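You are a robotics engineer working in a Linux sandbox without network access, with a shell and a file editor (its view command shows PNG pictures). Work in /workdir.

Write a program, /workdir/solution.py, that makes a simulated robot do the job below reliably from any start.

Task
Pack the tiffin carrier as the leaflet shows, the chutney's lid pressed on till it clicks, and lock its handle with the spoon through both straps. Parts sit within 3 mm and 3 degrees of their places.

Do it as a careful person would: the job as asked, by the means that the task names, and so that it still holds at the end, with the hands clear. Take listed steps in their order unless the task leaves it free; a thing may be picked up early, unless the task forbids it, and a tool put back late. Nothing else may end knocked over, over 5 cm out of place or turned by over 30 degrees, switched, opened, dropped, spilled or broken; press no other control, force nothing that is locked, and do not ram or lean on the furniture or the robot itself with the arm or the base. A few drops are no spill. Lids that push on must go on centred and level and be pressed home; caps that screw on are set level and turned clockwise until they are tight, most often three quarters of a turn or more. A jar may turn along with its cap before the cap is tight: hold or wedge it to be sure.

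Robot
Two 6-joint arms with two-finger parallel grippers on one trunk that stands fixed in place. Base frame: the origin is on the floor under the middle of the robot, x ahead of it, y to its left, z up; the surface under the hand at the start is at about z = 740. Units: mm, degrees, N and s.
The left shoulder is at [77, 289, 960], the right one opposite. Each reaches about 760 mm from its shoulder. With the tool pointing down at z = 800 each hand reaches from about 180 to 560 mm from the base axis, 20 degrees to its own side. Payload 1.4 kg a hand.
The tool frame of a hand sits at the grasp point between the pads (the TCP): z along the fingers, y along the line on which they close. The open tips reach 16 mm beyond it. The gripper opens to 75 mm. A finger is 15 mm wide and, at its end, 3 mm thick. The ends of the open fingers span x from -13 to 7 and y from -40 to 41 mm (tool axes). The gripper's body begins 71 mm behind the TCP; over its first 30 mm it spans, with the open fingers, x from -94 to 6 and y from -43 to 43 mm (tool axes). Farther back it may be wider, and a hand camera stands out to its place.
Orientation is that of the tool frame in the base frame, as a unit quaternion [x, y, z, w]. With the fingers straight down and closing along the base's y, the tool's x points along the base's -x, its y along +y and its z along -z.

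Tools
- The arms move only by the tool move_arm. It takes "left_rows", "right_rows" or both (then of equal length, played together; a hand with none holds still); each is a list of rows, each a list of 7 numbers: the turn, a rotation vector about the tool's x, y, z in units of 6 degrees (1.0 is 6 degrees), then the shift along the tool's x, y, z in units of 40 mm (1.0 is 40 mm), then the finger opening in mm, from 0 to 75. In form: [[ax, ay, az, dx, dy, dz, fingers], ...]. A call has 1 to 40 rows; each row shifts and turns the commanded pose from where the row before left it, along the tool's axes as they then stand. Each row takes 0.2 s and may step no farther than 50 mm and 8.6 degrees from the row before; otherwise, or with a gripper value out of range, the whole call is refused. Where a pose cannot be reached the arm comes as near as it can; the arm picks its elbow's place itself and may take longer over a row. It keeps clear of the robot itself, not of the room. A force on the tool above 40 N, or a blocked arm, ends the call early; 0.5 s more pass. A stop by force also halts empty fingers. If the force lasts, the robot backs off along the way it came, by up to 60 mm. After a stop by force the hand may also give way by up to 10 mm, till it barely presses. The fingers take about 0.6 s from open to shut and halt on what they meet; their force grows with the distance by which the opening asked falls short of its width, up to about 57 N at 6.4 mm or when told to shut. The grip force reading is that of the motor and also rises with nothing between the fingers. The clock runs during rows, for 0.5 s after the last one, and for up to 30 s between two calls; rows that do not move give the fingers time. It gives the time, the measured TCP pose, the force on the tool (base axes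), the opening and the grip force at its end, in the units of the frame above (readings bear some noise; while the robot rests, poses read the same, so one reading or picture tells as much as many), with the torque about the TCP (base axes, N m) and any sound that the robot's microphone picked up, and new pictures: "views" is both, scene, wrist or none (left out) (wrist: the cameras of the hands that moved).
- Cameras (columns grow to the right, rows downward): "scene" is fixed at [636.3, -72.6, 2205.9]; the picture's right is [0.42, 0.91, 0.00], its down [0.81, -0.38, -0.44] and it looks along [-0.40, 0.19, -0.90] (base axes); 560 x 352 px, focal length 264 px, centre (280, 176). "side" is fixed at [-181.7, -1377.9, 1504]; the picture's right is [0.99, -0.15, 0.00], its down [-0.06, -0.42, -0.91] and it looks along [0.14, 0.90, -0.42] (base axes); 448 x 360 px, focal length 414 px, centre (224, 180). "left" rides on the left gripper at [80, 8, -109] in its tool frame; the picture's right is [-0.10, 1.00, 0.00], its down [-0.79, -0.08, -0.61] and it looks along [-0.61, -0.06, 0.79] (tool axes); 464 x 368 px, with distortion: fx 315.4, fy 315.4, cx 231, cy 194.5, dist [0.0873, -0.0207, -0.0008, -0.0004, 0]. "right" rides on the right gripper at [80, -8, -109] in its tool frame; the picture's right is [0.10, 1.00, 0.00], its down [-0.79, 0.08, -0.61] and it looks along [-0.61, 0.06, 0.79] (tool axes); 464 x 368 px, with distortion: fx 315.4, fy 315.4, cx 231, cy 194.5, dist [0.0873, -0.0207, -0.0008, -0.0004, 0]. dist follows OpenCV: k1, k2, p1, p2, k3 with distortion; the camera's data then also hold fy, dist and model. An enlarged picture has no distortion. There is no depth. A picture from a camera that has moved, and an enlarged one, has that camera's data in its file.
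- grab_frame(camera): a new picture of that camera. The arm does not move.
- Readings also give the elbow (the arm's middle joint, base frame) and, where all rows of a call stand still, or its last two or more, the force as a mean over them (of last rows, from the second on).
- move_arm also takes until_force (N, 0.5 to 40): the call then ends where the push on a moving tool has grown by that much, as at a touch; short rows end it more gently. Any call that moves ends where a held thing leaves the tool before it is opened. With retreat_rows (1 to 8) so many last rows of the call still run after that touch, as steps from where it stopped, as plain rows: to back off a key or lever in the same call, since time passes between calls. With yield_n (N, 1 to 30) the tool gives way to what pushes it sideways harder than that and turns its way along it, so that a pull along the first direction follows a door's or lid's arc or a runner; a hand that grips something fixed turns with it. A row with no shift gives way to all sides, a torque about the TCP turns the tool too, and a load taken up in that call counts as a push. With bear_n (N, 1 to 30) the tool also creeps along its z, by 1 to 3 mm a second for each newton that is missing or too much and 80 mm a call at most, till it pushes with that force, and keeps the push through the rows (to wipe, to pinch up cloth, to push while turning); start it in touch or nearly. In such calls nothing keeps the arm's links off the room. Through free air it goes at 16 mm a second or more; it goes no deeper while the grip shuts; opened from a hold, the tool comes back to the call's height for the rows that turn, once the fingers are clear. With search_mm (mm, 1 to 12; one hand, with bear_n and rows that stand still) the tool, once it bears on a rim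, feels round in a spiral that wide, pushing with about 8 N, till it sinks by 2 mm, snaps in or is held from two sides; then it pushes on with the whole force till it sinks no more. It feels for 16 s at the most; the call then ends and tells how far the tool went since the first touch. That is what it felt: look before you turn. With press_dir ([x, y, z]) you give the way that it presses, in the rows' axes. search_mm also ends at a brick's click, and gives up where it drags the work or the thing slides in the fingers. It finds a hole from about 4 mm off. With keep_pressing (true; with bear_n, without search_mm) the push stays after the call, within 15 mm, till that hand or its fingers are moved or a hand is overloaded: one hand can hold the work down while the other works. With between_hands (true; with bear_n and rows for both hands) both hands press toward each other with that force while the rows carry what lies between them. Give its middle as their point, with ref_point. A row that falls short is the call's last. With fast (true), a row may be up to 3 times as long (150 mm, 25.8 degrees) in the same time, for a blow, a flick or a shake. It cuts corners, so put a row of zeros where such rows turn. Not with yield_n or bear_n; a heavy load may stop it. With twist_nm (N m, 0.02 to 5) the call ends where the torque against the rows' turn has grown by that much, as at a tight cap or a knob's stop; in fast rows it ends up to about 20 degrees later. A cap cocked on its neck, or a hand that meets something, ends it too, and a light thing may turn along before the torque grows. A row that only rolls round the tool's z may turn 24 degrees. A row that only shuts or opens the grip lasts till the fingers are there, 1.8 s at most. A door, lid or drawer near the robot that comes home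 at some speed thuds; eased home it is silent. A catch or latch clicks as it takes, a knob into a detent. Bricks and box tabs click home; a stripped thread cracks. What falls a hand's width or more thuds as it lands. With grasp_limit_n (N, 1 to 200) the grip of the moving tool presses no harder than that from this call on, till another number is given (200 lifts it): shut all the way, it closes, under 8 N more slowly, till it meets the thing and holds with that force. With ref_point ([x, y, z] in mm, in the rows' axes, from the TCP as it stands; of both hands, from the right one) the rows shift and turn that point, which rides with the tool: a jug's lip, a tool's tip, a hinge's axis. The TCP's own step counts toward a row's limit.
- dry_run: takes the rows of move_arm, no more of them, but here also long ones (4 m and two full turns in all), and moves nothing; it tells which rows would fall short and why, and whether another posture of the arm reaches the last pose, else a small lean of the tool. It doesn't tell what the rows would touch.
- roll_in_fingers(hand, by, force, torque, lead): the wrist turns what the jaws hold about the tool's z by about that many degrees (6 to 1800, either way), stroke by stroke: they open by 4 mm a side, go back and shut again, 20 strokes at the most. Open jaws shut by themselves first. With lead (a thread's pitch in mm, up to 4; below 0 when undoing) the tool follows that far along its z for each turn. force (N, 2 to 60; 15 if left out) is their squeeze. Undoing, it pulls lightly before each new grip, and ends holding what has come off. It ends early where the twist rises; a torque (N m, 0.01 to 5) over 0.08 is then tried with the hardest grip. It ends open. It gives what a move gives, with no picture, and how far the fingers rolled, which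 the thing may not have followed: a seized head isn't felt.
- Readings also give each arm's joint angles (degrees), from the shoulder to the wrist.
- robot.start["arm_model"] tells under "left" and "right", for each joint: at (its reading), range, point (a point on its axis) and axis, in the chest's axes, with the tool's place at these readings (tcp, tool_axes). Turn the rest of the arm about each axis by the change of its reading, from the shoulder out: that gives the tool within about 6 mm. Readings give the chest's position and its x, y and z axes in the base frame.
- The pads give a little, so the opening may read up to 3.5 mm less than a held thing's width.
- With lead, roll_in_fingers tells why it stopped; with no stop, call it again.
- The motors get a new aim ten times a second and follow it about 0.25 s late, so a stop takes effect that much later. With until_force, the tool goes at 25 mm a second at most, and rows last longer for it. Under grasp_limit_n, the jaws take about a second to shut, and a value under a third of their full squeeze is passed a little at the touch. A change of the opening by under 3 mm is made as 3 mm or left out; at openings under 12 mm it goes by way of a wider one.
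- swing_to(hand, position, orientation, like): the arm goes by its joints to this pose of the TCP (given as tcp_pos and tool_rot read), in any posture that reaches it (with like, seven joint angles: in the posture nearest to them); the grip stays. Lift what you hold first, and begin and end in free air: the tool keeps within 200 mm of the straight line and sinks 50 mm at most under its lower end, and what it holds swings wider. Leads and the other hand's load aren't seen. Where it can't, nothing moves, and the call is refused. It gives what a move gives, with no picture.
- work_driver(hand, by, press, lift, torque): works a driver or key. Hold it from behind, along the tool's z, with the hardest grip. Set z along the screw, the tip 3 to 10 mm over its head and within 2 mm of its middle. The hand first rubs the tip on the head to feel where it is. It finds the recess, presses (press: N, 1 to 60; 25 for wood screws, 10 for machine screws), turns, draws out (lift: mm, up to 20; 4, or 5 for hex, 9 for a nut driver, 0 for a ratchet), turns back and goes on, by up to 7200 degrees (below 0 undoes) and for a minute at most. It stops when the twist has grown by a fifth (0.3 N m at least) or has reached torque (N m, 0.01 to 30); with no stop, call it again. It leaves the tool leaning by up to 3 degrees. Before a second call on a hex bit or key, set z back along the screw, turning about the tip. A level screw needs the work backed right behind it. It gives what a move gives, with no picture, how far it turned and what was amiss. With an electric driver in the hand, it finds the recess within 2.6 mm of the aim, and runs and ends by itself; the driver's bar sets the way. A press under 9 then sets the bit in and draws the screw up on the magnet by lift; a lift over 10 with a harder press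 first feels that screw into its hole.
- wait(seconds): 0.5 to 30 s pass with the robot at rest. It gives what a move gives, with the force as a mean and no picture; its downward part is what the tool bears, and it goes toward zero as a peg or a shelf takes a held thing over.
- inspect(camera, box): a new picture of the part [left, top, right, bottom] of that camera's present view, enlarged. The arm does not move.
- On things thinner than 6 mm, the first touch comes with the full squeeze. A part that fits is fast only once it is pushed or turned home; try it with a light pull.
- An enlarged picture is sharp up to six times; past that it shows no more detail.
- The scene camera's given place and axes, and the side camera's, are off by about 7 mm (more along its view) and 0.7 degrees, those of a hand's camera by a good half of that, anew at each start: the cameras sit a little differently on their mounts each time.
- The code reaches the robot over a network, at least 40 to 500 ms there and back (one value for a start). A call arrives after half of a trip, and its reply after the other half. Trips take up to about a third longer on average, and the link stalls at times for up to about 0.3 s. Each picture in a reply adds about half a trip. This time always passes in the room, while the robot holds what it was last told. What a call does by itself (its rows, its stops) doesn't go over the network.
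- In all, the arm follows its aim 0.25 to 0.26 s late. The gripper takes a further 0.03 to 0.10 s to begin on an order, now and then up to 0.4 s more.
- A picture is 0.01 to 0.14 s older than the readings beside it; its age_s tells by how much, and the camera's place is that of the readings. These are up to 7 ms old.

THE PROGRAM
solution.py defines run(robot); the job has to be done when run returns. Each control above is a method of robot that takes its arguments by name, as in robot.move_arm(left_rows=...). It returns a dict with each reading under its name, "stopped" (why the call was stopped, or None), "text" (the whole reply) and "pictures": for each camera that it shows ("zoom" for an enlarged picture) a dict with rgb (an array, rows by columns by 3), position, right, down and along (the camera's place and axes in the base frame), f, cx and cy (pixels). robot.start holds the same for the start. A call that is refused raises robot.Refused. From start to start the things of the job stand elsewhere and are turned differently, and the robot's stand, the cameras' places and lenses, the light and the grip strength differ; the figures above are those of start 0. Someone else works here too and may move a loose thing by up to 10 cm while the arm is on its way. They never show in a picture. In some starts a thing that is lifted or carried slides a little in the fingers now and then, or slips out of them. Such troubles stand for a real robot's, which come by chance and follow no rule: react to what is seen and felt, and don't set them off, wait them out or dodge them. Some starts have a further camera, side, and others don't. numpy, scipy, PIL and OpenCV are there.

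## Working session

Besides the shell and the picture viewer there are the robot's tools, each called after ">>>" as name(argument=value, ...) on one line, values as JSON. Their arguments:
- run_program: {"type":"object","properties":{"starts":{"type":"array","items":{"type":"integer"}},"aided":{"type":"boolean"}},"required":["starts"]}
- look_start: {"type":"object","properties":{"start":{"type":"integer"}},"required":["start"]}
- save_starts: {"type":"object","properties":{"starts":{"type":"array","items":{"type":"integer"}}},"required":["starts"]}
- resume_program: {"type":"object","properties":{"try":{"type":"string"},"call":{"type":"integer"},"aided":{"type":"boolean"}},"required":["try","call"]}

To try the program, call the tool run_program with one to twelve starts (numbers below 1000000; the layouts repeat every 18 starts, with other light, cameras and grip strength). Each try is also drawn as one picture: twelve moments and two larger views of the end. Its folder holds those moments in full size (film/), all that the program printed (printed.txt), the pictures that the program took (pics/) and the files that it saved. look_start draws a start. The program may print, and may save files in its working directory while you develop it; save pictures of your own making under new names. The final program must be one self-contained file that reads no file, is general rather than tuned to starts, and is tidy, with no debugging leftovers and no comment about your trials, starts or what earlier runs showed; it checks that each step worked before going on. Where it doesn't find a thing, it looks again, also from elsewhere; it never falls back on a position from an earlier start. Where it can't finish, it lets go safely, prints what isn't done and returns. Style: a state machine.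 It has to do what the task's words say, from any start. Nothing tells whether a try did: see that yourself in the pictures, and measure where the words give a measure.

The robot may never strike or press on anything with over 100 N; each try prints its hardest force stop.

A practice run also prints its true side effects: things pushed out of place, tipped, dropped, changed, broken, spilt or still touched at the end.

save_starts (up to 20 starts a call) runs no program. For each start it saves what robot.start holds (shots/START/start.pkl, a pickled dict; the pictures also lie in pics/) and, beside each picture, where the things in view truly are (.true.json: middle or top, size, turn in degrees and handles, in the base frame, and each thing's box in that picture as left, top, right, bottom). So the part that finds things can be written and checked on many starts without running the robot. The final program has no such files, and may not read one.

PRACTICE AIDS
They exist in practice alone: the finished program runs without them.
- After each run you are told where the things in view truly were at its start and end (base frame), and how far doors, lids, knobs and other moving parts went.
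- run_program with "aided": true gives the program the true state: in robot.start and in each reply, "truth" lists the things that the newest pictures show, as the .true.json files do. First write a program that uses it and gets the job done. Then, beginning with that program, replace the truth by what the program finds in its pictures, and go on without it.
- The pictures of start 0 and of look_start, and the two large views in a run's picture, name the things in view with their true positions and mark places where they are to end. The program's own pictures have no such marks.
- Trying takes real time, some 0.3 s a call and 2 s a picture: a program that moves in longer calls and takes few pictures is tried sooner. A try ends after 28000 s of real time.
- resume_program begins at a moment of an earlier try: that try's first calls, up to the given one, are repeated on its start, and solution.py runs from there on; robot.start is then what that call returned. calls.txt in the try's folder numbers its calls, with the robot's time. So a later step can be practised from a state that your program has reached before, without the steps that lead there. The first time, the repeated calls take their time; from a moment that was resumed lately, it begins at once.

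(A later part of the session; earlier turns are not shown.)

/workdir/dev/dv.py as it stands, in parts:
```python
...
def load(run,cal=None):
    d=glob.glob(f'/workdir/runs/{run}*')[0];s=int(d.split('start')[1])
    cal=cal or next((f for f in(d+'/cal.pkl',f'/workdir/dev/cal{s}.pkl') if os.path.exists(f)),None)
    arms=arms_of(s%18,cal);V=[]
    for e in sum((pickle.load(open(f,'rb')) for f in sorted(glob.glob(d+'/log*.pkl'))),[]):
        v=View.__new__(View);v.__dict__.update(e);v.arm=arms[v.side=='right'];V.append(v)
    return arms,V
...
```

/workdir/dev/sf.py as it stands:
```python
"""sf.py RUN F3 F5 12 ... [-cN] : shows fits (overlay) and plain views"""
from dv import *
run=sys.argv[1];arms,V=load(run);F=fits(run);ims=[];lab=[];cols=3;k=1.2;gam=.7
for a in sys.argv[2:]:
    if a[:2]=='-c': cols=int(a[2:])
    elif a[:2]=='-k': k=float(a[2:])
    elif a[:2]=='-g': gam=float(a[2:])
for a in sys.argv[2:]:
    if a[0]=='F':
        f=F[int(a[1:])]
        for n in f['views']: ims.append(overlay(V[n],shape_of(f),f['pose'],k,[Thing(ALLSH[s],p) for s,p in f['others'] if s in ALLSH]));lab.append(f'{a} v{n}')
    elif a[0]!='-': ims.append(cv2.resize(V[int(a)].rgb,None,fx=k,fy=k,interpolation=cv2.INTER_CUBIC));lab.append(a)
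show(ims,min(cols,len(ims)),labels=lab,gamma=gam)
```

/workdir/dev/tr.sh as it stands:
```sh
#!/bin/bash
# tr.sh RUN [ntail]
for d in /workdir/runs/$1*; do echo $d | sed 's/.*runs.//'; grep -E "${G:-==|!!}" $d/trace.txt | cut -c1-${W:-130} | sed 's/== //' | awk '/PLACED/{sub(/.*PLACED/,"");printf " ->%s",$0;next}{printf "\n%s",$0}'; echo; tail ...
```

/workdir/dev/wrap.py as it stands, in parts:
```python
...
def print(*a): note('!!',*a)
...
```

```bash
cd /workdir/dev; export OMP_NUM_THREADS=1 OPENBLAS_NUM_THREADS=1; ./tr.sh 044_start31 1 | cut -c1-110; grep -E "F[0-9]+ (frame|tin) " ../runs/044_start31/trace.txt | awk '$1>600 && $1<790' | cut -c1-120; python3 sf.py 044_start31 F153 F156 F162 -k1.1
```

```text
044_start31

104 MOVE 0 tin l -60,10,0 -121,10,0 m-0.2  -> [0.6 -0.9 -0.5] t0.7 
158 MOVE 2 paddu l 40,-15,-5 4,-15,-5 m-2.0 
198 !! OFF [-1.5 -0.7 0.8] t0.0 [1]
200 NUDGE 2 paddu l 4,-15,-5 4,-15,-5 m0.0 
211 !! move_arm stopped in row 5 (left hand): the held thing left the tool; the commanded pose is now the meas
233 MOVE 1 paddu r -60,25,-10 118,25,-10 m-4.4  -> [0.8 -0.1 0.8] t0.0 
298 MOVE 4 paddu l 40,25,-10 -57,25,-10 m-2.7 
308 !! move_arm stopped in row 4 (left hand): the held thing left the tool; the commanded pose is now the meas
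350 MOVE 3 paddu l -100,25,10 13,25,10 m-4.4  -> [0.9 -0.4 -1.] t0.0 
398 MOVE 5 tin l 60,10,0 -122,10,0 m-0.2  -> [-1.4 -0.6 0.3] t0.6 
455 MOVE 7 idli l 90,-15,-4 13,-15,-4 m-5.4 
458 !! Setback: the idli is not where it was
468 MOVE 7 idli l 90,-15,-4 13,-15,-4 m-5.4 
510 !! OFF [-1.3 1 -0.4] t0.0 [6]
511 NUDGE 7 idli l 13,-10,-4 13,-10,-4 m0.0  -> [-0.4 -0.1 -0.5] t0.0 [6]
538 MOVE 6 idli r -50,30,0 15,30,0 m-0.4 RELAY
571 MOVE 6 idli l -115,5,-4 -107,5,-4 m-5.3  -> [0.2 0.6 0.] t0.0 
614 MOVE 8 idli r 0,45,0 -17,45,0 m-2.2  -> [-0.2 -0.8 -0.3] t0.0 
663 MOVE 9 tin l 60,10,0 -82,10,0 m-0.2  -> [-0.9 -1.2 0.6] t0.8 
726 MOVE 10 chutney cup l -100,20,0 -22,20,0 m-0.6  -> [0.6 0.2 -1.] t0.2 
771 MOVE 12 laddu l 60,-5,-15 -2,-5,-15 m-2.6 
797 !! Setback: the frame is not where it was -> [0.8 -0.1 0.] t0.0 [11]
837 MOVE 11 laddu r -10,40,-5 103,40,-5 m-1.5 
846 !! move_arm stopped in row 4 (right hand): the held thing left the tool; the commanded pose is now the mea
894 MOVE 13 chutney lid l -60,15,0 -47,15,0 m-1.5  -> [0 0 1.] t0.4 
971 !! move_arm None ['heard: snap']
979 !! OFF [0.6 0.6 -0.4] t1.5 
981 NUDGE 13 chutney lid l -17,5,-2 -17,5,-2 m0.0  -> [-0.4 0.1 -1.5] t0.9 
1014 MOVE 14 lid l -100,0,0 -67,0,0 m-0.9  -> [0.8 -1.2 0.8] t0.8 
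1052 MOVE 15 handle l 60,30,-10 68,30,-10 m-0.5  -> [0.1 0.4 1.5] t0.1 
1099 MOVE 16 spoon r 106,0,-12 90,0,-12 m-2.4 RELAY
1141 MOVE 16 spoon r 90,4,0 68,5,0 m-0.4  -> [1.1 -0.2 0.8] t0.4 
1226 !! The carrier is packed and locked.
1226 !! The carrier is packed and locked.
612 F111 tin [129] [439 105.8 784.6] d [-1.2 -0.7 -0.8 0 0 -0.] sup 0.85 seen 0.77 [0.1 0.2 0.3 0 0 0.]
612 F112 tin [129] [439.1 105.7 784.5] d [-1.2 -0.7 -0.9 0 0 -0.] sup 0.85 seen 0.77 [0.1 0.2 0.4 0 0 0.]
612 F113 tin [130] [439.5 106.8 784.6] d [0.5 1 0 0 0 -0.] sup 0.96 seen 0.74 [0.2 0.2 0.3 0 0 0.]
630 F119 tin [134] [441 105.3 784.9] d [1.9 -0.4 0.3 0 0 0.] sup 0.94 seen 0.66 [0.3 0.1 0.2 0 0 0.]
637 F121 tin [136] [438.8 107.3 786.6] d [-0.9 1.8 0.9 0 0 -0.] sup 0.86 seen 0.49 [0.1 0.4 0.5 0 0 0.]
637 F122 tin [137] [439 106.5 785.9] d [-0.7 1 0.2 0 0 -0.] sup 0.99 seen 0.35 [0.7 0.2 0.6 0 0 0.]
662 F124 tin [138] [439.7 106.4 784.6] d [0 0.9 -1.2 0 0 -0.] sup 0.92 seen 0.70 [0.2 0.1 0.3 0 0 0.]
662 F125 tin [139] [438.7 105.1 784.8] d [-1 -1.3 0.2 0 0 -0.] sup 0.85 seen 0.72 [0.1 0.2 0.4 0 0 0.]
666 F129 tin [140] [269.3 257.7 740.3] d [0.5 0.4 -0.3 0 0 0.] sup 0.96 seen 0.51 [0.1 0.2 0.2 0 0 0.]
672 F130 tin [141] [269.1 257.8 740.2] d [-0.2 0.1 -0.1 0 0 -0.] sup 0.97 seen 0.45 [0.1 0.1 0.2 0 0 0.]
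680 F131 tin [142] [264.8 251.2 803.] d [0.1 0.3 -0.2 0 0.2 0.] sup 1.00 seen 0.30 [0.2 0.1 0.3 0.2 0.2 0.]
683 F132 tin [143] [435.1 105.8 785.7] d [-4.6 -0.6 1.1 0 0 -0.] sup 0.98 seen 0.59 [0.1 0.2 0.4 0 0 0.]
683 F133 frame [143] [437.2 105.4 740.9] d [1.2 0.9 0 0 0 0.1] sup 0.95 seen 0.52 [0.1 0.1 0 0 0 0.1]
686 F134 tin [144] [435.2 105.8 919.5] d [0.2 0.1 0.1 0.1 -0.1 0.] sup 0.98 seen 0.30 [0.1 0.1 0.2 0.1 0.1 0.]
724 F135 frame [145] [440.1 104.4 740.1] d [2.9 -1 -0.8 0 0 0.1] sup 0.96 seen 0.55 [0.3 0.1 0.4 0 0 0.4]
724 F136 frame [146] [440.2 105.9 739.2] d [0.1 1.5 -0.9 0 0 -0.1] sup 1.00 seen 0.54 [0.2 0.5 0.4 0 0 0.1]
724 F137 frame [145, 146] [440.1 104.4 740.1] d [0 0 0 0 0 -0.1] sup 0.97 seen 1.10 [0.1 0.1 0 0 0 0.1]
724 F138 tin [145, 146] [438.2 105.9 827.5] d [-2.8 1.8 0.6 0.5 -0.7 -0.] sup 0.94 seen 1.54 [0.1 0.1 0.2 0.2 0.2 0.]
743 F142 tin [150] [438.7 106 827.5] d [0.4 0.1 0 0 0 -0.] sup 0.92 seen 0.58 [0.2 0.1 0.2 0 0 0.]
749 F144 tin [152] [438.4 107.4 827.1] d [-0.3 1.4 -0.4 0 0 0.] sup 0.96 seen 0.61 [0.2 0.4 0.3 0 0 0.]
749 F145 tin [153] [438.3 105.9 827.1] d [-0.4 -0.1 -0.4 0 0 0.] sup 0.86 seen 0.53 [0.4 0.2 0.5 0 0 0.]
769 F147 tin [154] [439.7 105.8 826.7] d [1 -0.2 -0.9 0 0 0.] sup 0.94 seen 0.72 [0.2 0.1 0.3 0 0 0.]
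769 F148 tin [155] [436.8 107 826.4] d [-2.9 1.2 -0.2 0 0 -0.] sup 0.94 seen 0.78 [0.2 0.2 0.3 0 0 0.]
788 F153 tin [159] [439.1 106.4 826.1] d [-0.6 0.6 -0.6 0 0 0.] sup 0.80 seen 0.62 [0.1 0.1 0.3 0 0 0.]
788 F154 tin [159] [439.2 106.4 826.1] d [-0.6 0.6 -0.6 0 0 0.] sup 0.81 seen 0.62 [0.1 0.1 0.3 0 0 0.]
```

View /workdir/dev/m1.png

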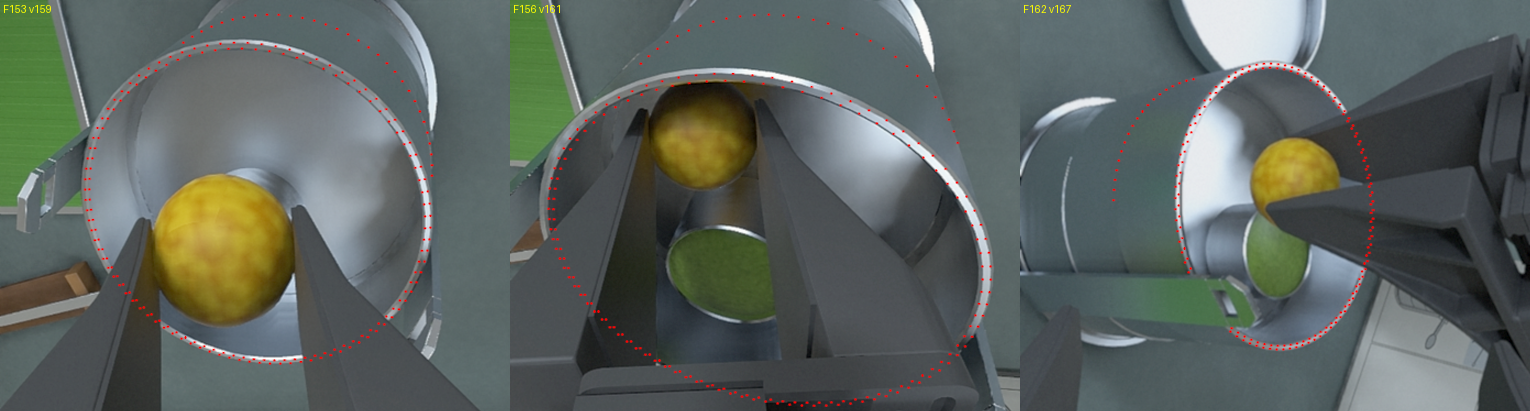

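```bash
cd /workdir; cat src/d_view.py src/e_fit.py
```

```text
# ----------------------------------------------------------------------------------------------
# Pictures
# ----------------------------------------------------------------------------------------------

def camera_pose(picture):
    axes = np.array([picture["right"], picture["down"], picture["along"]]).T
    return pose(Rotation.from_matrix(axes).as_matrix(), picture["position"])


class View:
    """A picture from a hand camera with the state of the arm that took it."""

    def __init__(self, arm, picture):
        self.arm, self.rgb = arm, np.ascontiguousarray(picture["rgb"], np.uint8)
        self.focal = picture["f"]
        self.centre = np.array([picture["cx"], picture["cy"]]) - 0.5
        self.lens = np.array(picture.get("dist", np.zeros(5)), float)
        self.q = arm.chain.backward(camera_pose(picture) @ inverse(arm.read_mount))
        self.play, self.width, self.screening = arm.play.copy(), arm.width, [STAND]
        self.place()

    def place(self, slack=0.0):
        self.hand = self.arm.pose_at(self.q, self.play + slack)
        self.pose = self.hand @ self.arm.mount

    @cached_property
    def free(self):
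        return past_hand(self, int(2 + self.focal / 130)).astype(np.float32)

    @cached_property
    def smooth(self):
        return cv2.GaussianBlur(self.rgb.astype(np.float32), (0, 0), 0.7)

    @cached_property
    def grain(self):
        """The edge strength that noise alone gives."""
        strips = cv2.blur(self.smooth, (1, 7))
        return max(0.8, np.percentile(length(strips[:, 2:] - strips[:, :-2]), 35))

    def tints(self, pixels):
        """Logarithms of red over green, blue over green, and green, all relative to the table's."""
        red, green, blue = np.moveaxis(np.log((sample(self.smooth, pixels) + 1) / self.arm.table_colour), -1, 0)
        return np.stack([red - green, blue - green, green], -1)

    def project(self, points):
        """Pixels of points; far outside the picture for those behind or beside the camera."""
        local = transform(inverse(self.pose), points)
        flat = np.clip(local[..., :2] / np.maximum(local[..., 2:], 1e-3), -1.25, 1.25)
        x, y = flat[..., 0], flat[..., 1]
        k1, k2, p1, p2, _ = self.lens
        r2 = x * x + y * y
        grow = 1 + k1 * r2 + k2 * r2 * r2 + 2 * p1 * y + 2 * p2 * x
        return self.focal * np.stack([x * grow + p2 * r2, y * grow + p1 * r2], -1) + self.centre

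    def flatten(self, pixels):
        """Undistorted picture coordinates, as seen at unit depth."""
        flat = (np.reshape(pixels, (-1, 1, 2)) - self.centre) / self.focal
        return cv2.undistortPoints(flat, np.eye(3), self.lens)[:, 0]

    def rays(self, pixels):
        flat = self.flatten(pixels)
        return unit(np.c_[flat, np.ones(len(flat))]) @ self.pose[:3, :3].T

    def on_level(self, pixels, z):
        rays, eye = self.rays(pixels), self.pose[:3, 3]
        return eye + rays * ((z - eye[2]) / np.minimum(rays[:, 2:], -1e-3))

    def shows(self, pixels, border=2):
        size = np.array(self.rgb.shape[1::-1])
        return np.all((pixels >= border) & (pixels <= size - 1 - border), axis=-1) & (sample(self.free, pixels) > 0.99)


def sample(image, pixels):
    """Bilinear samples of an image at an array of pixels."""
    flat = pixels.reshape(-1, 2).astype(np.float32)
    padded = np.resize(flat, (len(flat) // 1024 + 1, 1024, 2))
    values = cv2.remap(image, padded, None, cv2.INTER_LINEAR, borderMode=cv2.BORDER_REPLICATE)
    return values.reshape((-1,) + image.shape[2:])[:len(flat)].reshape(pixels.shape[:-1] + image.shape[2:])


def nearest_point(eyes, rays):
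    """The point nearest to some rays, and how well they fix it."""
    across = np.eye(3) - rays[:, :, None] * rays[:, None, :]
    total = across.sum(0) + 1e-9 * np.eye(3)
    return np.linalg.solve(total, np.einsum("nij,nj->i", across, eyes)), np.linalg.eigvalsh(total)[0]


def past_hand(view, margin):
    """Mask of the pixels that the camera's own hand does not cover."""
    mask = np.ones(view.rgb.shape[:2], np.uint8)
    solids = [finger[i:i + 2] for finger in finger_corners(view.width) for i in range(len(FINGER) - 1)]
    for corners in solids + [grid([-94, 9], [-64, 64], [-63, -90])]:
        pixels = view.project(transform(view.hand, corners.reshape(-1, 3)))
        cv2.fillConvexPoly(mask, cv2.convexHull(np.int32(pixels)), 0)
    return cv2.erode(mask, np.ones((2 * margin + 1,) * 2, np.uint8)) > 0


# ----------------------------------------------------------------------------------------------
# Fitting outlines to pictures
# ----------------------------------------------------------------------------------------------

class EdgeProfiles:
    """Edge strength across each visible point of a thing's outline, in some views.

    The unknowns are the thing's shift and turn in some axes and its size, in units of their spread."""

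    def __init__(self, shape, at, views, spread, axes, others, reach):
        rows, self.outline = [], []
        for view in views:
            eye = view.pose[:3, 3]
            points, tangents = shape.outline(transform(inverse(at), eye))
            points, tangents = transform(at, points), tangents @ at[:3, :3].T
            pixels = view.project(points)
            seen = view.shows(pixels, 4)
            seen[seen] = in_sight([Thing(shape, at), *others, *view.screening], points[seen], eye)
            self.outline.append(len(points))
            points, tangents, pixels = points[seen], tangents[seen], pixels[seen]
            ways = unit(view.project(points + 0.1 * tangents) - pixels)
            normals = ways[:, ::-1] * [1, -1]
            by_shift = np.stack([np.sum((view.project(points + 0.1 * e) - pixels) * normals, 1) * 10
                                 for e in np.eye(3)], 1)
            by_turn = np.radians(np.cross(points - axes[:3, 3], by_shift))
            motion = np.c_[by_shift @ axes[:3, :3], by_turn @ axes[:3, :3]] * spread
            growth = np.sum((points - transform(at, shape.middle)) * by_shift, 1) * (0.005 if shape.soft else 0.001)
            rows.append((view, pixels, ways, normals, np.c_[motion, growth]))
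        self.motion = np.vstack([row[-1] for row in rows])
        self.half = int(np.clip(reach * length(self.motion).max(initial=0), 0, 110)) + 8
        across, beside = np.arange(-self.half - 1, self.half + 2), np.arange(-3, 4, 1.5)
        strengths = []
        for view, pixels, ways, normals, _ in rows:
            spots = pixels[:, None] + normals[:, None] * across[:, None]
            colours = np.mean([sample(view.smooth, spots + s * ways[:, None]) for s in beside], axis=0)
            usable = view.shows(spots)
            strengths.append(length(colours[:, 2:] - colours[:, :-2]) * usable[:, 1:-1] / view.grain)
        slope = np.vstack(strengths)
        before, after = np.roll(slope, 1, 1), np.roll(slope, -1, 1)
        self.peaks = np.where((slope > before) & (slope >= after), slope**2 / (slope**2 + 25), 0)
        self.peaks *= (slope > 2.2) * (0.6 + 0.4 * slope / (slope + 15))
        bend = np.minimum(before + after - 2 * slope, -1e-6)
        self.offsets = across[1:-1] + np.clip((before - after) / (2 * bend), -0.5, 0.5)

    def search(self, rng):
        """The unknowns that bring most points near edges, by narrowing down random guesses."""
        guesses, blur = rng.uniform(-2, 2, (2500, 7)), np.inf
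        starts = np.arange(len(self.peaks)) * self.peaks.shape[1] + self.half
        for _ in range(9):
            moves = guesses @ self.motion.T
            blur = np.clip(0.16 * np.median(moves.std(0)), 0.8, blur)
            field = ndimage.gaussian_filter1d(ndimage.maximum_filter1d(self.peaks, 2 * int(blur) + 1), blur)
            scores = field.ravel()[starts + np.clip(np.rint(moves), -self.half, self.half).astype(int)].mean(1)
            best = guesses[np.argsort(-scores * (1 - 0.004 * np.sum(guesses**2, 1)))[:40]]
            parents, first, second = best[rng.integers(0, 40, (3, 700))]
            guesses = np.r_[best, parents + 0.45 * (first - second)]
        return best[0]

    def nearest(self, values, tolerance):
        """For each point its miss of the best edge close by, and that edge's worth."""
        misses = self.offsets - (self.motion @ values)[:, None]
        worth = self.peaks * np.exp(-0.5 * (misses / tolerance) ** 2)
        index = np.arange(len(worth)), worth.argmax(1)
        return misses[index], worth[index]

    def refine(self, values, prior, tolerances):
        for tolerance in tolerances:
            misses, worth = self.nearest(values, tolerance)
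            weighted = self.motion.T * worth * min(1, 60 / len(worth))
            self.normal = weighted @ self.motion + np.eye(7)
            values = values + np.linalg.solve(self.normal, weighted @ misses + prior - values)
        return values


class Fit:
    """A shape's pose in some views, sought within twice the spread (mm and degrees) of a guess.

    support is the share of its visible outline that lies on edges, and doubt is the pose's spread."""

    def __init__(self, shape, guess, views, spread, others=(), axes=None):
        spread = np.maximum(spread, 1e-3)
        axes = pose(at=transform(guess, shape.middle)) if axes is None else axes
        self.pose, self.support, self.doubt, self.seen = guess, 0.0, spread, 0.0
        total, rng = np.zeros(7), np.random.default_rng(0)
        for reach in (3, 0, 0):
            edges = EdgeProfiles(shape, self.pose, views, spread, axes, others, reach)
            self.seen = len(edges.peaks) / np.mean(edges.outline)
            if len(edges.peaks) < 12:
                self.support = 0.0
                return
            values = edges.refine(edges.search(rng) if reach else np.zeros(7), -total, (2, 2, 1.5, 1.5, 1.2, 1.2))
            total[:6] += values[:6]
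            twist = values[:6] * spread
            self.pose = axes @ nudged(np.eye(4), twist) @ inverse(axes) @ self.pose
            axes = axes @ shift(*twist[:3])
            self.support = np.mean(edges.nearest(values, 1.2)[1] > 0.12)
            self.doubt = spread * np.sqrt(np.diag(np.linalg.inv(edges.normal)))[:6]
```

```bash
cd /workdir; t(){ awk -v a=$2 -v b=$3 '$1>=a && $1<=b' runs/044_start$1/trace.txt | cut -c1-125 | grep -v -E "^[0-9]+ (-- |fingers . \(75)"; echo; }; t 31 455 468; t 34 385 402; t 34 776 783; t 34 1335 1440; cd dev;  export OMP_NUM_THREADS=1 OPENBLAS_NUM_THREADS=1; python3 sf.py 044_start34 F19 F21 -k1
```

```text
455 == MOVE 7 idli l 90,-15,-4 13,-15,-4 m-5.4 
456 fingers l (56,) 55.9 0.1
458 F79 idli [103] [576.2 188.5 740.1] d [-4.9 4.5 0 0 0 -0.] sup 0.02 seen 1.00 [0.4 0.6 0.7 0 0 0.]
458 F80 idli [103] [567.8 182.1 740.1] d [-13.3 -1.8 0 0 0 -0.] sup 0.14 seen 1.00 [0.4 0.5 2 0 0 0.]
458 !! Setback: the idli is not where it was
459 settle l [577.4 196.6 825.1] [0 0.4 -1.4 -0.1 0.1 -0.] F [7.4 -0.7 -0.7]
466 F81 idli [104, 105, 106] [572.2 114.7 740.4] d [-1 -1.4 -1.6 0 0 0.] sup 1.00 seen 2.17 [0.1 0.2 0.2 0 0 0.]
466 F82 idli [104, 106, 105] [558.6 140.9 786.4] d [-5.6 0.8 -3.8 0 0 0.] sup 0.55 seen 2.75 [0.3 0.3 0.3 0 0 0.]
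466 F83 idli [105, 106, 104] [581.8 40.5 789.3] d [-0.4 -6.6 -0.9 0 0 -0.] sup 0.52 seen 1.05 [0.2 0.5 0.4 0 0 0.]
466 F84 idli [106, 105, 104] [462.7 255.4 749.2] d [-2.5 4.3 7.2 0 0 0.] sup 0.50 seen 2.02 [0.3 0.3 0.4 0 0 0.]
466 F85 idli [104, 106, 105] [663.8 240.6 737.7] d [3.6 4.6 -4.3 0 0 -0.] sup 0.70 seen 2.89 [0.3 0.3 0.3 0 0 0.]
466 F86 idli [104, 106, 105] [703.5 257.2 788.2] d [4.3 6.2 -2 0 0 0.] sup 0.48 seen 1.80 [0.3 0.3 0.3 0 0 0.]
468 == MOVE 7 idli l 90,-15,-4 13,-15,-4 m-5.4 

387 F53 tin [107] [488.7 10.4 743.7] d [0.5 0.7 0.7 0 0 0.] sup 0.91 seen 0.79 [0.2 0.1 0.4 0 0 0.]
387 F54 tin [108] [488.3 9.7 744.1] d [-0.4 -0.7 0.5 0 0 -0.] sup 0.94 seen 0.67 [0.1 0.2 0.3 0 0 0.]
387 F55 paddu [107, 108] [468.2 -13.5 749.] d [0.9 0 0.3 0 0 0.] sup 0.99 seen 1.58 [0.1 0.1 0.2 0 0 0.]
387 F56 paddu [107, 108] [465.9 31.5 748.2] d [0.6 0 -0.9 0 0 -0.] sup 0.99 seen 1.73 [0.1 0.1 0.2 0 0 0.]
387 == PLACED [0 0.5 0.3] t0.0 
389 == MOVE 3 paddu r -40,25,10 39,25,10 m-2.7 
390 fingers r (51,) 50.4 0.1
392 F57 paddu [109] [513.4 -378.4 743.3] d [0.7 -1.6 1 0 0 0.] sup 0.64 seen 1.00 [0.5 0.3 0.5 0 0 0.]
392 F58 paddu [109] [512.2 -377.8 744.6] d [-0.5 -1 2.3 0 0 0.] sup 0.66 seen 1.00 [0.7 0.4 0.7 0 0 0.]
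392 !! Setback: the paddu is not where it was
393 settle r [488.2 -367.5 826.4] [-0.8 0.3 -1.2 0.1 0.1 0.] F [-3.8 0.4 -0.3]
400 F59 paddu [110, 112, 111] [512.4 -375.8 743.2] d [1.5 -0.2 -5.5 0 0 0.] sup 0.88 seen 3.00 [0.2 0.2 0.2 0 0 0.]
400 F60 paddu [110, 112, 111] [512.4 -375.8 743.2] d [-1.5 2.8 1.2 0 0 0.] sup 0.88 seen 3.00 [0.2 0.2 0.3 0 0 0.]

776 settle r [389.4 -370.6 759.7] [-1.2 -0.1 2.5 0.2 0.3 0.] F [1.3 -0.9 6.5]
777 fingers r (42, 200) 42.8 5.0
779 settle r [383.3 -369.9 798.1] [1.6 -0.4 -0.6 -0.1 -0.4 -0.1] F [1.1 0.7 -1.3]
780 settle r [381.8 -370.6 824.3] [1.1 0.7 -1.6 -0.1 -0.3 0.] F [0.3 1.3 -3.4]
781 F145 idli [182] [387.5 -370 798.9] d [-0.1 0 -0.7 0 0 -0.] sup 0.53 seen 0.70 [0.3 0 0.4 0 0 0.]
781 F146 idli [182] [390.9 -370 800.2] d [3.3 0 0.6 0 0 -0.] sup 0.74 seen 0.72 [0.4 0 0.6 0 0 0.]
781 F147 idli [182] [391.8 -370 799.2] d [4.2 0 -0.4 0 0 -0.] sup 0.80 seen 0.72 [0.5 0 0.7 0 0 0.]
783 F148 idli [183] [271.5 5 792.6] d [-0.1 -0.2 -0.2 0 0 0.] sup 0.78 seen 0.72 [0.2 0 0.3 0 0 0.]
783 F149 idli [183] [271.6 5.2 792.3] d [0 0 -0.5 0 0 -0.] sup 0.70 seen 0.72 [0.4 0 0.6 0 0 0.]
783 F150 idli [183] [271.6 5.3 792.2] d [0 0.1 -0.6 0 0 -0.] sup 0.70 seen 0.72 [0.5 0 0.7 0 0 0.]
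783 !! Setback: the idli has slid in the fingers

1336 settle l [633.1 109.7 806.4] [-0.9 0.3 0.4 -0.3 0.4 -0.2] F [2.2 -0.9 -0.4]
1337 F277 handle [266] [637.8 90 738.] d [0.1 -1.4 -0.1 0 0 -0.] sup 0.92 seen 0.49 [0.1 0.5 0.3 0 0 0.1]
1341 settle l [635.3 103.2 793.] [0.5 -0.3 -1.5 0 0.1 0.] F [4.8 -1.4 -0.7]
1343 settle l [638.5 96.4 779.2] [0.1 0 0.3 -0.5 0.1 -0.2] F [-3.6 1.9 0.7]
1343 settle l [638.5 96.4 779.2] [0.1 0 0.3 -0.5 0.1 -0.2] F [-3.6 1.9 0.7]
1344 fingers l (9, 200) 17.2 42.5
1347 settle l [631.8 109.3 813.8] [-0.6 0.2 -1.8 -0.2 0.3 -0.1] F [1.2 -0.8 -2.5]
1348 settle l [626.9 122.1 837.8] [1 -1.6 0.6 -0.4 -0.1 -0.] F [6 -1.7 -0.7]
1349 F278 handle [267] [626.6 115.4 796.4] d [-0.9 1.5 -0.6 0.8 1.6 -0.4] sup 0.92 seen 0.29 [0.1 0.1 0.4 0.3 0.3 0.1]
1351 F279 lid [268] [488.8 9.4 868.5] d [-0.1 -0.5 -0.8 0 0 0.] sup 0.88 seen 0.44 [0.2 0.4 0.4 0 0 0.]
1351 F280 frame [268] [488.7 10.7 739.2] d [0.2 -0.2 0 0 0 0.] sup 0.99 seen 0.45 [0.1 0.1 0 0 0 0.1]
1354 F281 handle [269] [488.3 12.1 921.3] d [0.2 0.1 -0.2 -0.1 -0.1 0.1] sup 0.89 seen 0.29 [0.1 0.1 0.2 0.2 0.2 0.1]
1356 !! Setback: no hand can get a view
1357 fingers l (9.0, 200) 17.2 42.4
1359 settle l [486.3 15.4 961.4] [-0.9 1 -1.4 0.2 0 0.2] F [-0.7 0.2 -3.3]
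1363 F282 lid [271] [489.3 11.9 869.8] d [0.5 2.5 1.4 0 0 -0.] sup 0.89 seen 0.50 [0.1 0.3 0.3 0 0 0.]
1363 F283 frame [271] [489.2 12.1 740.6] d [-0.1 -1.2 0 0 0 -0.1] sup 0.99 seen 0.43 [0.1 0.1 0 0 0 0.1]
1366 F284 handle [272] [490.5 12.2 923.1] d [-0.1 0 -0.1 -0.1 0.1 0.] sup 0.92 seen 0.29 [0.1 0.1 0.2 0.2 0.2 0.1]
1370 F285 frame [273] [488.9 12.5 738.3] d [-0.3 0.4 -2.3 0 0 -0.] sup 0.94 seen 0.35 [0.2 0.5 0.5 0 0 0.1]
1370 F286 frame [274] [489.6 11.7 739.9] d [0.4 -0.3 -0.7 0 0 0.1] sup 0.98 seen 0.41 [0.5 0.1 0.1 0 0 0.3]
1370 F287 handle [273, 274] [490.3 13.8 925.] d [-0.2 1.6 1.9 0.3 0.6 0.4] sup 0.97 seen 1.09 [0.2 0.2 0.1 0.3 0.2 0.2]
1373 settle l [486.5 15.3 955.] [0 0 -0.4 0 -0.2 -0.2] F [0.6 -0.5 0.9]
1374 settle l [486.5 15.3 935.] [0 0 1.1 -0.1 0 0.1] F [-1 0.6 -0.3]
1374 settle l [486.5 15.3 935.] [0 0 1.1 -0.1 0 0.1] F [-1 0.6 -0.3]
1376 settle l [486.5 15.3 925.5] [0.5 -0.4 2.8 -0.3 -0.1 0.1] F [-1.8 1.6 0.7]
1377 fingers l (32,) 32.0 0.1
1378 settle l [487.1 14.8 945.7] [-0.8 0.5 -2.1 0.2 0.2 0.] F [-0.8 0.4 -2.2]
1379 settle l [487 14.9 962.9] [0.5 -0.7 1.1 -0.1 -0.1 0.] F [0.9 0.1 -2.4]
1385 F288 frame [275] [487.8 10.6 738.6] d [-1.3 -1.5 -2 0 0 0.2] sup 0.95 seen 0.43 [0.1 0.2 0.5 0 0 0.1]
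1385 F289 frame [276] [488.9 12.5 738.5] d [1.1 1.9 0 0 0 -0.3] sup 0.96 seen 0.23 [0.1 0.6 0.7 0 0 0.1]
1385 F290 frame [275, 276] [487.7 10.6 738.6] d [-0.1 0 0 0 0 -0.1] sup 0.97 seen 0.68 [0.1 0.1 0 0 0 0.1]
1385 F291 handle [275, 276] [489 10.8 885.2] d [0.6 0.7 0.7 0 0.4 -0.2] sup 0.96 seen 1.39 [0.1 0.2 0.3 0.3 0.3 0.1]
1385 == PLACED [-0.1 1.3 0.7] t0.4 
1387 == MOVE 16 spoon r 86,10,-8 94,10,-8 m-0.9 
1388 fingers r (44,) 44.0 0.1
1390 F292 spoon [277] [598.9 -236.5 755.2] d [0.6 1.8 -0.2 0 0 -0.1] sup 1.00 seen 0.82 [0.1 0.4 0.5 0 0 0.1]
1393 settle r [586.7 -343.9 795.2] [0.3 -0.3 1 -0.4 0.1 -0.1] F [0.2 0.3 -2.4]
1394 F293 spoon [278] [599.2 -237.1 754.5] d [0.3 -0.6 -0.6 0 0 0.3] sup 0.99 seen 0.79 [0.1 0.4 0.4 0 0 0.1]
1396 settle r [588.7 -342.7 780.5] [-0.1 -0.2 -0.1 0.1 0.1 0.] F [1.9 -0.1 -1.2]
1397 settle r [590.5 -341.2 764.9] [0.6 0.4 1.2 0.1 -0.3 0.] F [0.2 -0.9 1.5]
1398 settle r [590.5 -341.2 764.9] [0.2 -0.3 -0.9 -0.2 0.2 -0.] F [-3.5 0.3 0.]
1399 fingers r (19, 200) 26.0 57.1
1401 settle r [587.4 -345 803.4] [-0.5 -0.7 0.3 0 0 -0.1] F [6.7 0.3 -0.8]
1402 settle r [584 -348.3 829.1] [0.7 0.1 1 -0.1 0 -0.1] F [-0.2 0 -1.5]
1403 F294 spoon [279] [594.9 -243.3 816.4] d [1.2 0.5 -2.4 -1.7 -1.2 -0.4] sup 0.94 seen 0.47 [0.3 0.1 0.4 0.6 0.5 0.2]
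1406 F295 frame [280] [489.1 10.4 738.1] d [1.4 -0.2 -0.4 0 0 0.3] sup 0.97 seen 0.24 [0.2 0.4 0.7 0 0 0.1]
1406 F296 frame [280] [489.2 10.4 738.1] d [0 0 0 0 0 0.4] sup 0.97 seen 0.25 [0.1 0.1 0 0 0 0.1]
1412 !! move_arm stopped in row 4 (right hand): the held thing left the tool; the commanded pose is now the measured one ['st
1414 F297 frame [281] [489.3 11.7 738.2] d [0.1 1.3 0.1 0 0 0.] sup 0.87 seen 0.21 [1 0.2 0.9 0 0 0.3]
1414 F298 frame [282] [487.8 10.1 738.9] d [-1.3 -0.3 0.7 0 0 0.] sup 0.93 seen 0.08 [0.4 1.3 0.8 0 0 0.3]
1414 F299 spoon [281, 282] [504.1 -169.7 888.6] d [-0.4 -2.1 1.7 0 1.1 0.5] sup 0.59 seen 1.32 [0.5 0.4 0.4 1.2 0.2 0.3]
1414 F300 spoon [281, 282] [499 -167.9 893.5] d [-5.5 -0.3 6.6 0.7 8.5 1.3] sup 0.58 seen 1.30 [0.5 0.4 0.4 1.6 0.2 0.3]
1414 !! Setback: the spoon is not where it was
1415 fingers r (19.0, 200) 19.2 0.1
1416 fingers r (38,) 38.0 0.0
1417 settle r [511 -273.3 898.5] [-0.1 -0.6 2.4 -0.1 -0.2 -0.1] F [-1.4 0.2 -0.4]
1425 F301 spoon [283, 284, 285] [519.4 -147.6 745.] d [-2.1 -0.7 3 2.1 1.2 2.6] sup 0.91 seen 2.51 [0.3 0.3 0.3 0.3 0.6 0.2]
1425 F302 spoon [283, 284, 285] [517.8 -151.2 749.8] d [2.3 1.7 -5.2 0.9 0.6 -1.] sup 0.83 seen 2.50 [0.3 0.4 0.3 0.3 0.7 0.2
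1425 F303 spoon [283, 284, 285] [509.3 -111 741.5] d [-0.2 0 -0.5 0.2 0.4 1.4] sup 0.71 seen 1.97 [0.4 0.4 0.4 0.4 0.7 0.3]
1425 F304 spoon [284, 283, 285] [530.3 -249.7 744.8] d [-0.2 -0.8 2.8 0.3 -0.1 -0.4] sup 0.68 seen 2.04 [0.3 0.6 0.3 0.3 0.7 
1425 F305 spoon [283, 284, 285] [460.1 -221.7 882.] d [-4.4 3.2 -6.2 -0.5 0 5.] sup 0.47 seen 0.89 [0.4 0.6 0.7 0.6 0.6 0.4]
1425 F306 spoon [283, 284, 285] [518.7 -298.1 753.6] d [-2.8 -4.1 -1.4 -0.3 0 1.6] sup 0.64 seen 1.51 [0.5 0.4 0.5 0.4 0.7 0.
1427 == MOVE 16 spoon r -69,-7,0 120,-5,0 m-0.4 RELAY
1428 fingers r (20,) 20.0 0.0
1430 F307 spoon [286] [518 -146.1 744.7] d [-1.4 1.5 -0.2 0 0 0.3] sup 0.99 seen 0.51 [0.2 0.4 0.6 0 0 0.1]
1432 settle r [528.9 -174 785.7] [0.4 -1 1.7 -0.3 0 -0.3] F [0.6 0 2.]
1433 F308 spoon [287] [517.9 -146.1 744.6] d [-0.1 0.1 -0.1 0 0 0.1] sup 1.00 seen 0.49 [0.2 0.5 0.6 0 0 0.1]
1435 settle r [528.6 -173.3 771.5] [0.1 -0.7 -0.3 -0.1 0.2 0.1] F [-5.3 -0.4 -0.1]
1440 settle r [527.8 -171.6 755.7] [0.6 -0.6 4.7 0.3 0 -0.1] F [1.4 -1 4.1]
1440 !! Setback: the spoon is not where it was
```

View /workdir/dev/m1.png

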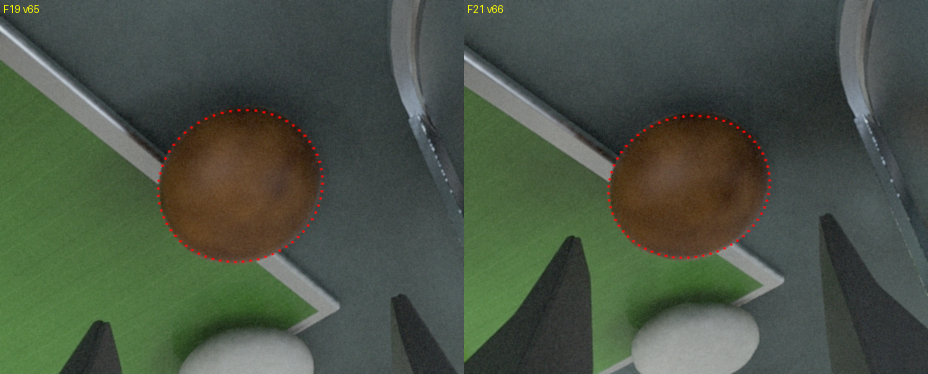

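```bash
cd /workdir; t(){ awk -v a=$2 -v b=$3 '$1>=a && $1<=b' runs/044_start$1/trace.txt | cut -c1-125 | grep -v -E "^[0-9]+ (-- |fingers . \(75)" | grep -v -E "sup 0.[3-7]"; echo; }; t 34 1441 1601; t 32 1235 1291; python3 - <<'E'
import pickle
C=pickle.load(open('/workdir/runs/044_start34/calls.pkl','rb'))
for i in range(1397,1416):
    n,k,o=C[i];print(i+1,n,[(a,len(b)) for a,b in k.items() if 'rows' in a],o.get('time'),o.get('right_gripper_width'),o.get('right_finger_force'),o.get('right_tcp_pos'))
E
```

```text
1441 settle r [529 -173.7 780.4] [0.3 -0.3 -1.1 -0.4 -0.4 -0.1] F [-2 0.1 -1.8]
1442 settle r [529.5 -175.2 800.4] [1.2 -0.7 -0.2 -0.3 -0.3 -0.1] F [-1.7 0.1 -0.8]
1443 settle r [530.1 -176.7 820.4] [1.4 -0.7 -1.7 -0.2 -0.4 -0.1] F [0.5 0.6 -2.4]
1450 F309 spoon [288, 290, 289] [518.7 -148.3 745.3] d [-1.9 4.1 3.3 2.3 1.3 -0.1] sup 0.89 seen 2.15 [0.2 0.3 0.3 0.3 0.7 0.
1450 F314 spoon [290, 289, 288] [379.6 -41.1 887.6] d [5.9 0.2 -0.6 -0.2 0.1 1.2] sup 0.26 seen 0.41 [0.7 0.6 1.1 0.8 0.7 0.2
1512 F315 spoon [318, 317, 319] [518.8 -147.7 745.8] d [-1.8 1.1 3.8 2.4 0.8 0.] sup 0.80 seen 2.51 [0.2 0.3 0.3 0.3 0.7 0.2]
1518 F325 spoon [321, 322, 320] [720.5 102.8 739.5] d [-2.2 3.6 -2.5 0.3 -0.3 -3.2] sup 0.84 seen 1.82 [0.3 0.7 0.5 0.4 0.8 0
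1524 F328 spoon [324, 325, 323] [703.7 48.6 890.8] d [0.5 -7.9 2.7 -0.1 0 -1.5] sup 0.29 seen 0.76 [1 0.7 1.4 0.8 0.7 0.2]
1524 F329 spoon [323, 324, 325] [717 -37.4 744.2] d [-4.2 -3.8 2.2 -0.4 0 2.2] sup 0.87 seen 1.61 [0.3 0.8 0.4 0.3 0.8 0.2]
1524 F332 spoon [323, 324, 325] [712.8 -49.1 754.] d [-2.4 2.4 -1 0.4 -0.2 2.7] sup 0.82 seen 1.65 [0.3 0.5 0.4 0.3 0.8 0.2]
1530 F333 spoon [328, 326, 327] [519.6 -147 744.4] d [-3.3 -0.9 2.4 1.5 1.1 2.2] sup 0.81 seen 2.19 [0.3 0.3 0.4 0.3 0.7 0.2]
1530 F334 spoon [326, 328, 327] [720.2 -18.3 741.1] d [-0.7 -1.2 -0.9 1.1 -0.3 -3.8] sup 0.86 seen 0.51 [2.3 0.6 1.5 0.7 0.7 
1530 F335 spoon [326, 328, 327] [700.1 -20.3 754.2] d [0.2 -3.2 -0.8 1.1 0 -3.7] sup 0.86 seen 0.49 [2.3 0.6 1.5 0.7 0.7 1.]
1536 F340 spoon [329, 331, 330] [719.2 163.7 741.3] d [-1.2 -4.5 -0.7 0.3 -0.3 -0.3] sup 0.80 seen 2.51 [0.3 0.5 0.4 0.3 0.7 
1538 !! Setback: the spoon is not where it was
1593 F345 spoon rest [357, 351, 352, 339, 347, 356] [597 -248.2 740.3] d [1 -0.4 -0.3 0 0 0.1] sup 0.95 seen 4.92 [0.5 0.4 0.
1601 !! Setback: the spoon is not where it was

1235 settle l [406 13.4 933.6] [-0.3 -0.2 1.5 -0.1 -0.1 -0.] F [0.7 0.2 1.5]
1245 settle l [406 13.4 933.6] [-0.9 0.7 -0.5 0.3 0.2 -0.3] F [-2 1.8 -1.4]
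1247 settle l [406 13.4 924.1] [-0.7 0.3 2.5 0.1 0 -0.1] F [0.4 -0.2 2.1]
1248 fingers l (32,) 32.0 0.1
1249 settle l [405.3 13.7 943.7] [-0.1 0.3 -2.8 0.1 0.1 0.] F [-0.8 2.3 -1.4]
1250 settle l [405.3 13.7 961.1] [-0.1 0.4 -2.6 0.4 0.4 -0.] F [-2 2.9 -1.6]
1256 F287 frame [294] [409.2 11.4 740.2] d [-0.4 0.3 0.3 0 0 -0.2] sup 0.92 seen 0.32 [0.2 0.2 0.5 0 0 0.1]
1256 F288 frame [295] [407.8 9 740.6] d [-1.4 -2.4 0.4 0 0 -2.3] sup 0.91 seen 0.52 [0.1 0.3 0.4 0 0 0.2]
1256 F289 frame [294, 295] [409 11.5 740.2] d [-0.1 0.1 0 0 0 -0.3] sup 0.89 seen 0.83 [0.1 0.2 0 0 0 0.2]
1256 F290 handle [294, 295] [408.8 12.3 888.7] d [0.4 0.6 2.5 -0.8 -0.7 0.2] sup 0.92 seen 1.42 [0.1 0.1 0.2 0.3 0.3 0.1]
1256 == PLACED [0.6 -0.6 2.5] t1.1 
1258 == MOVE 16 spoon r -96,10,4 151,10,4 m-0.4 
1259 fingers r (44,) 43.9 0.0
1261 F291 spoon [296] [586.7 -125.8 755.2] d [0.5 0.4 -0.6 0 0 -0.2] sup 0.99 seen 0.40 [0.2 0.3 0.4 0 0 0.1]
1263 settle r [574.3 -218 795.4] [-0.5 0.3 0 0.6 0.2 0.1] F [4.5 0.1 -0.6]
1264 F292 spoon [297] [587.4 -127.2 755.] d [0.7 -1.4 -0.3 0 0 -0.2] sup 0.97 seen 0.41 [0.2 0.3 0.4 0 0 0.1]
1265 settle r [574.8 -220.4 780.4] [0.2 0.3 1.6 -0.1 0 -0.1] F [-0.9 0.9 1.6]
1267 settle r [575.7 -223 765.4] [0.5 0.3 1.8 -0.4 -0.1 -0.] F [6.1 0.3 -0.9]
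1270 settle r [575.7 -223 765.4] [0.5 0.2 -0.5 -0.4 -0.1 -0.] F [0.2 -0.1 2.]
1271 fingers r (19, 200) 26.4 52.9
1273 settle r [573.6 -219.2 803.4] [1.8 -0.1 3 -0.1 -0.3 -0.2] F [11.4 0.9 -0.9]
1274 settle r [573.6 -215.2 829.9] [1.4 -0.4 3.2 0 -0.5 -0.1] F [5.5 1.5 -1.3]
1275 F293 spoon [298] [585.9 -120.6 823.7] d [-1 -0.7 0.7 0.4 0.4 0.5] sup 0.94 seen 0.27 [0.2 0.1 0.4 0.6 0.4 0.1]
1278 F294 frame [299] [408.6 11.8 740.6] d [-0.4 0.3 0.4 0 0 0.1] sup 0.94 seen 0.41 [0.2 0.1 0.5 0 0 0.1]
1278 F295 frame [299] [408.6 11.8 740.6] d [0 0 0 0 0 0.1] sup 0.94 seen 0.42 [0.1 0.1 0 0 0 0.1]
1281 !! Setback: no hand can get a view
1282 fingers r (19.0, 200) 26.4 53.4
1283 settle r [166.2 144.7 901.] [-0.8 -0.1 -0.8 -0.2 0.1 0.] F [-0.4 -0.6 -2.1]
1288 !! Setback: no hand can get a view
1289 fingers r (19.0, 200) 26.4 53.3
1289 !! Setback: there is no spot for the spoon
1290 fingers r (19.0, 200) 26.4 53.2
1290 !! Setback: there is no spot for the spoon
1291 fingers r (19.0, 200) 26.4 53.5
1291 !! Setback: there is no spot for the spoon

1398 move_arm [('right_rows', 3)] 2681.3 44.0 0.1 [590.8, -339.8, 761.7]
1399 move_arm [('right_rows', 5)] 2682.9 26.0 57.1 [592.4, -339.9, 764.2]
1400 move_arm [('right_rows', 6)] 2684.7 26.0 58.7 [591.3, -340.5, 775.9]
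1401 move_arm [('right_rows', 8)] 2686.8 26.0 57.5 [586.9, -345.9, 801.7]
1402 move_arm [('right_rows', 8)] 2689.0 26.0 57.7 [584.7, -348.9, 828.4]
1403 inspect [] None None None None
1404 move_arm [('left_rows', 26)] 2696.1 25.6 56.1 [584.0, -348.8, 828.3]
1405 inspect [] None None None None
1406 move_arm [('left_rows', 26)] 2702.1 25.6 55.9 [583.5, -348.7, 828.3]
1407 move_arm [('right_rows', 13)] 2705.8 24.8 52.5 [509.7, -273.4, 902.3]
1408 move_arm [('right_rows', 3)] 2707.0 24.8 53.1 [509.6, -272.3, 897.0]
1409 move_arm [('left_rows', 40)] 2716.8 24.8 52.4 [509.5, -272.4, 897.0]
1410 move_arm [('left_rows', 1)] 2717.6 24.8 52.0 [509.5, -272.4, 897.0]
1411 inspect [] None None None None
1412 move_arm [('left_rows', 34)] 2720.6 19.2 0.0 [509.7, -271.8, 896.0]
1413 move_arm [('left_rows', 21)] 2726.9 19.2 0.0 [509.7, -272.1, 896.2]
1414 inspect [] None None None None
1415 move_arm [('right_rows', 5)] 2729.4 19.2 0.1 [508.5, -272.5, 896.4]
1416 move_arm [('right_rows', 5)] 2730.9 38.0 0.0 [508.7, -272.6, 896.8]
```

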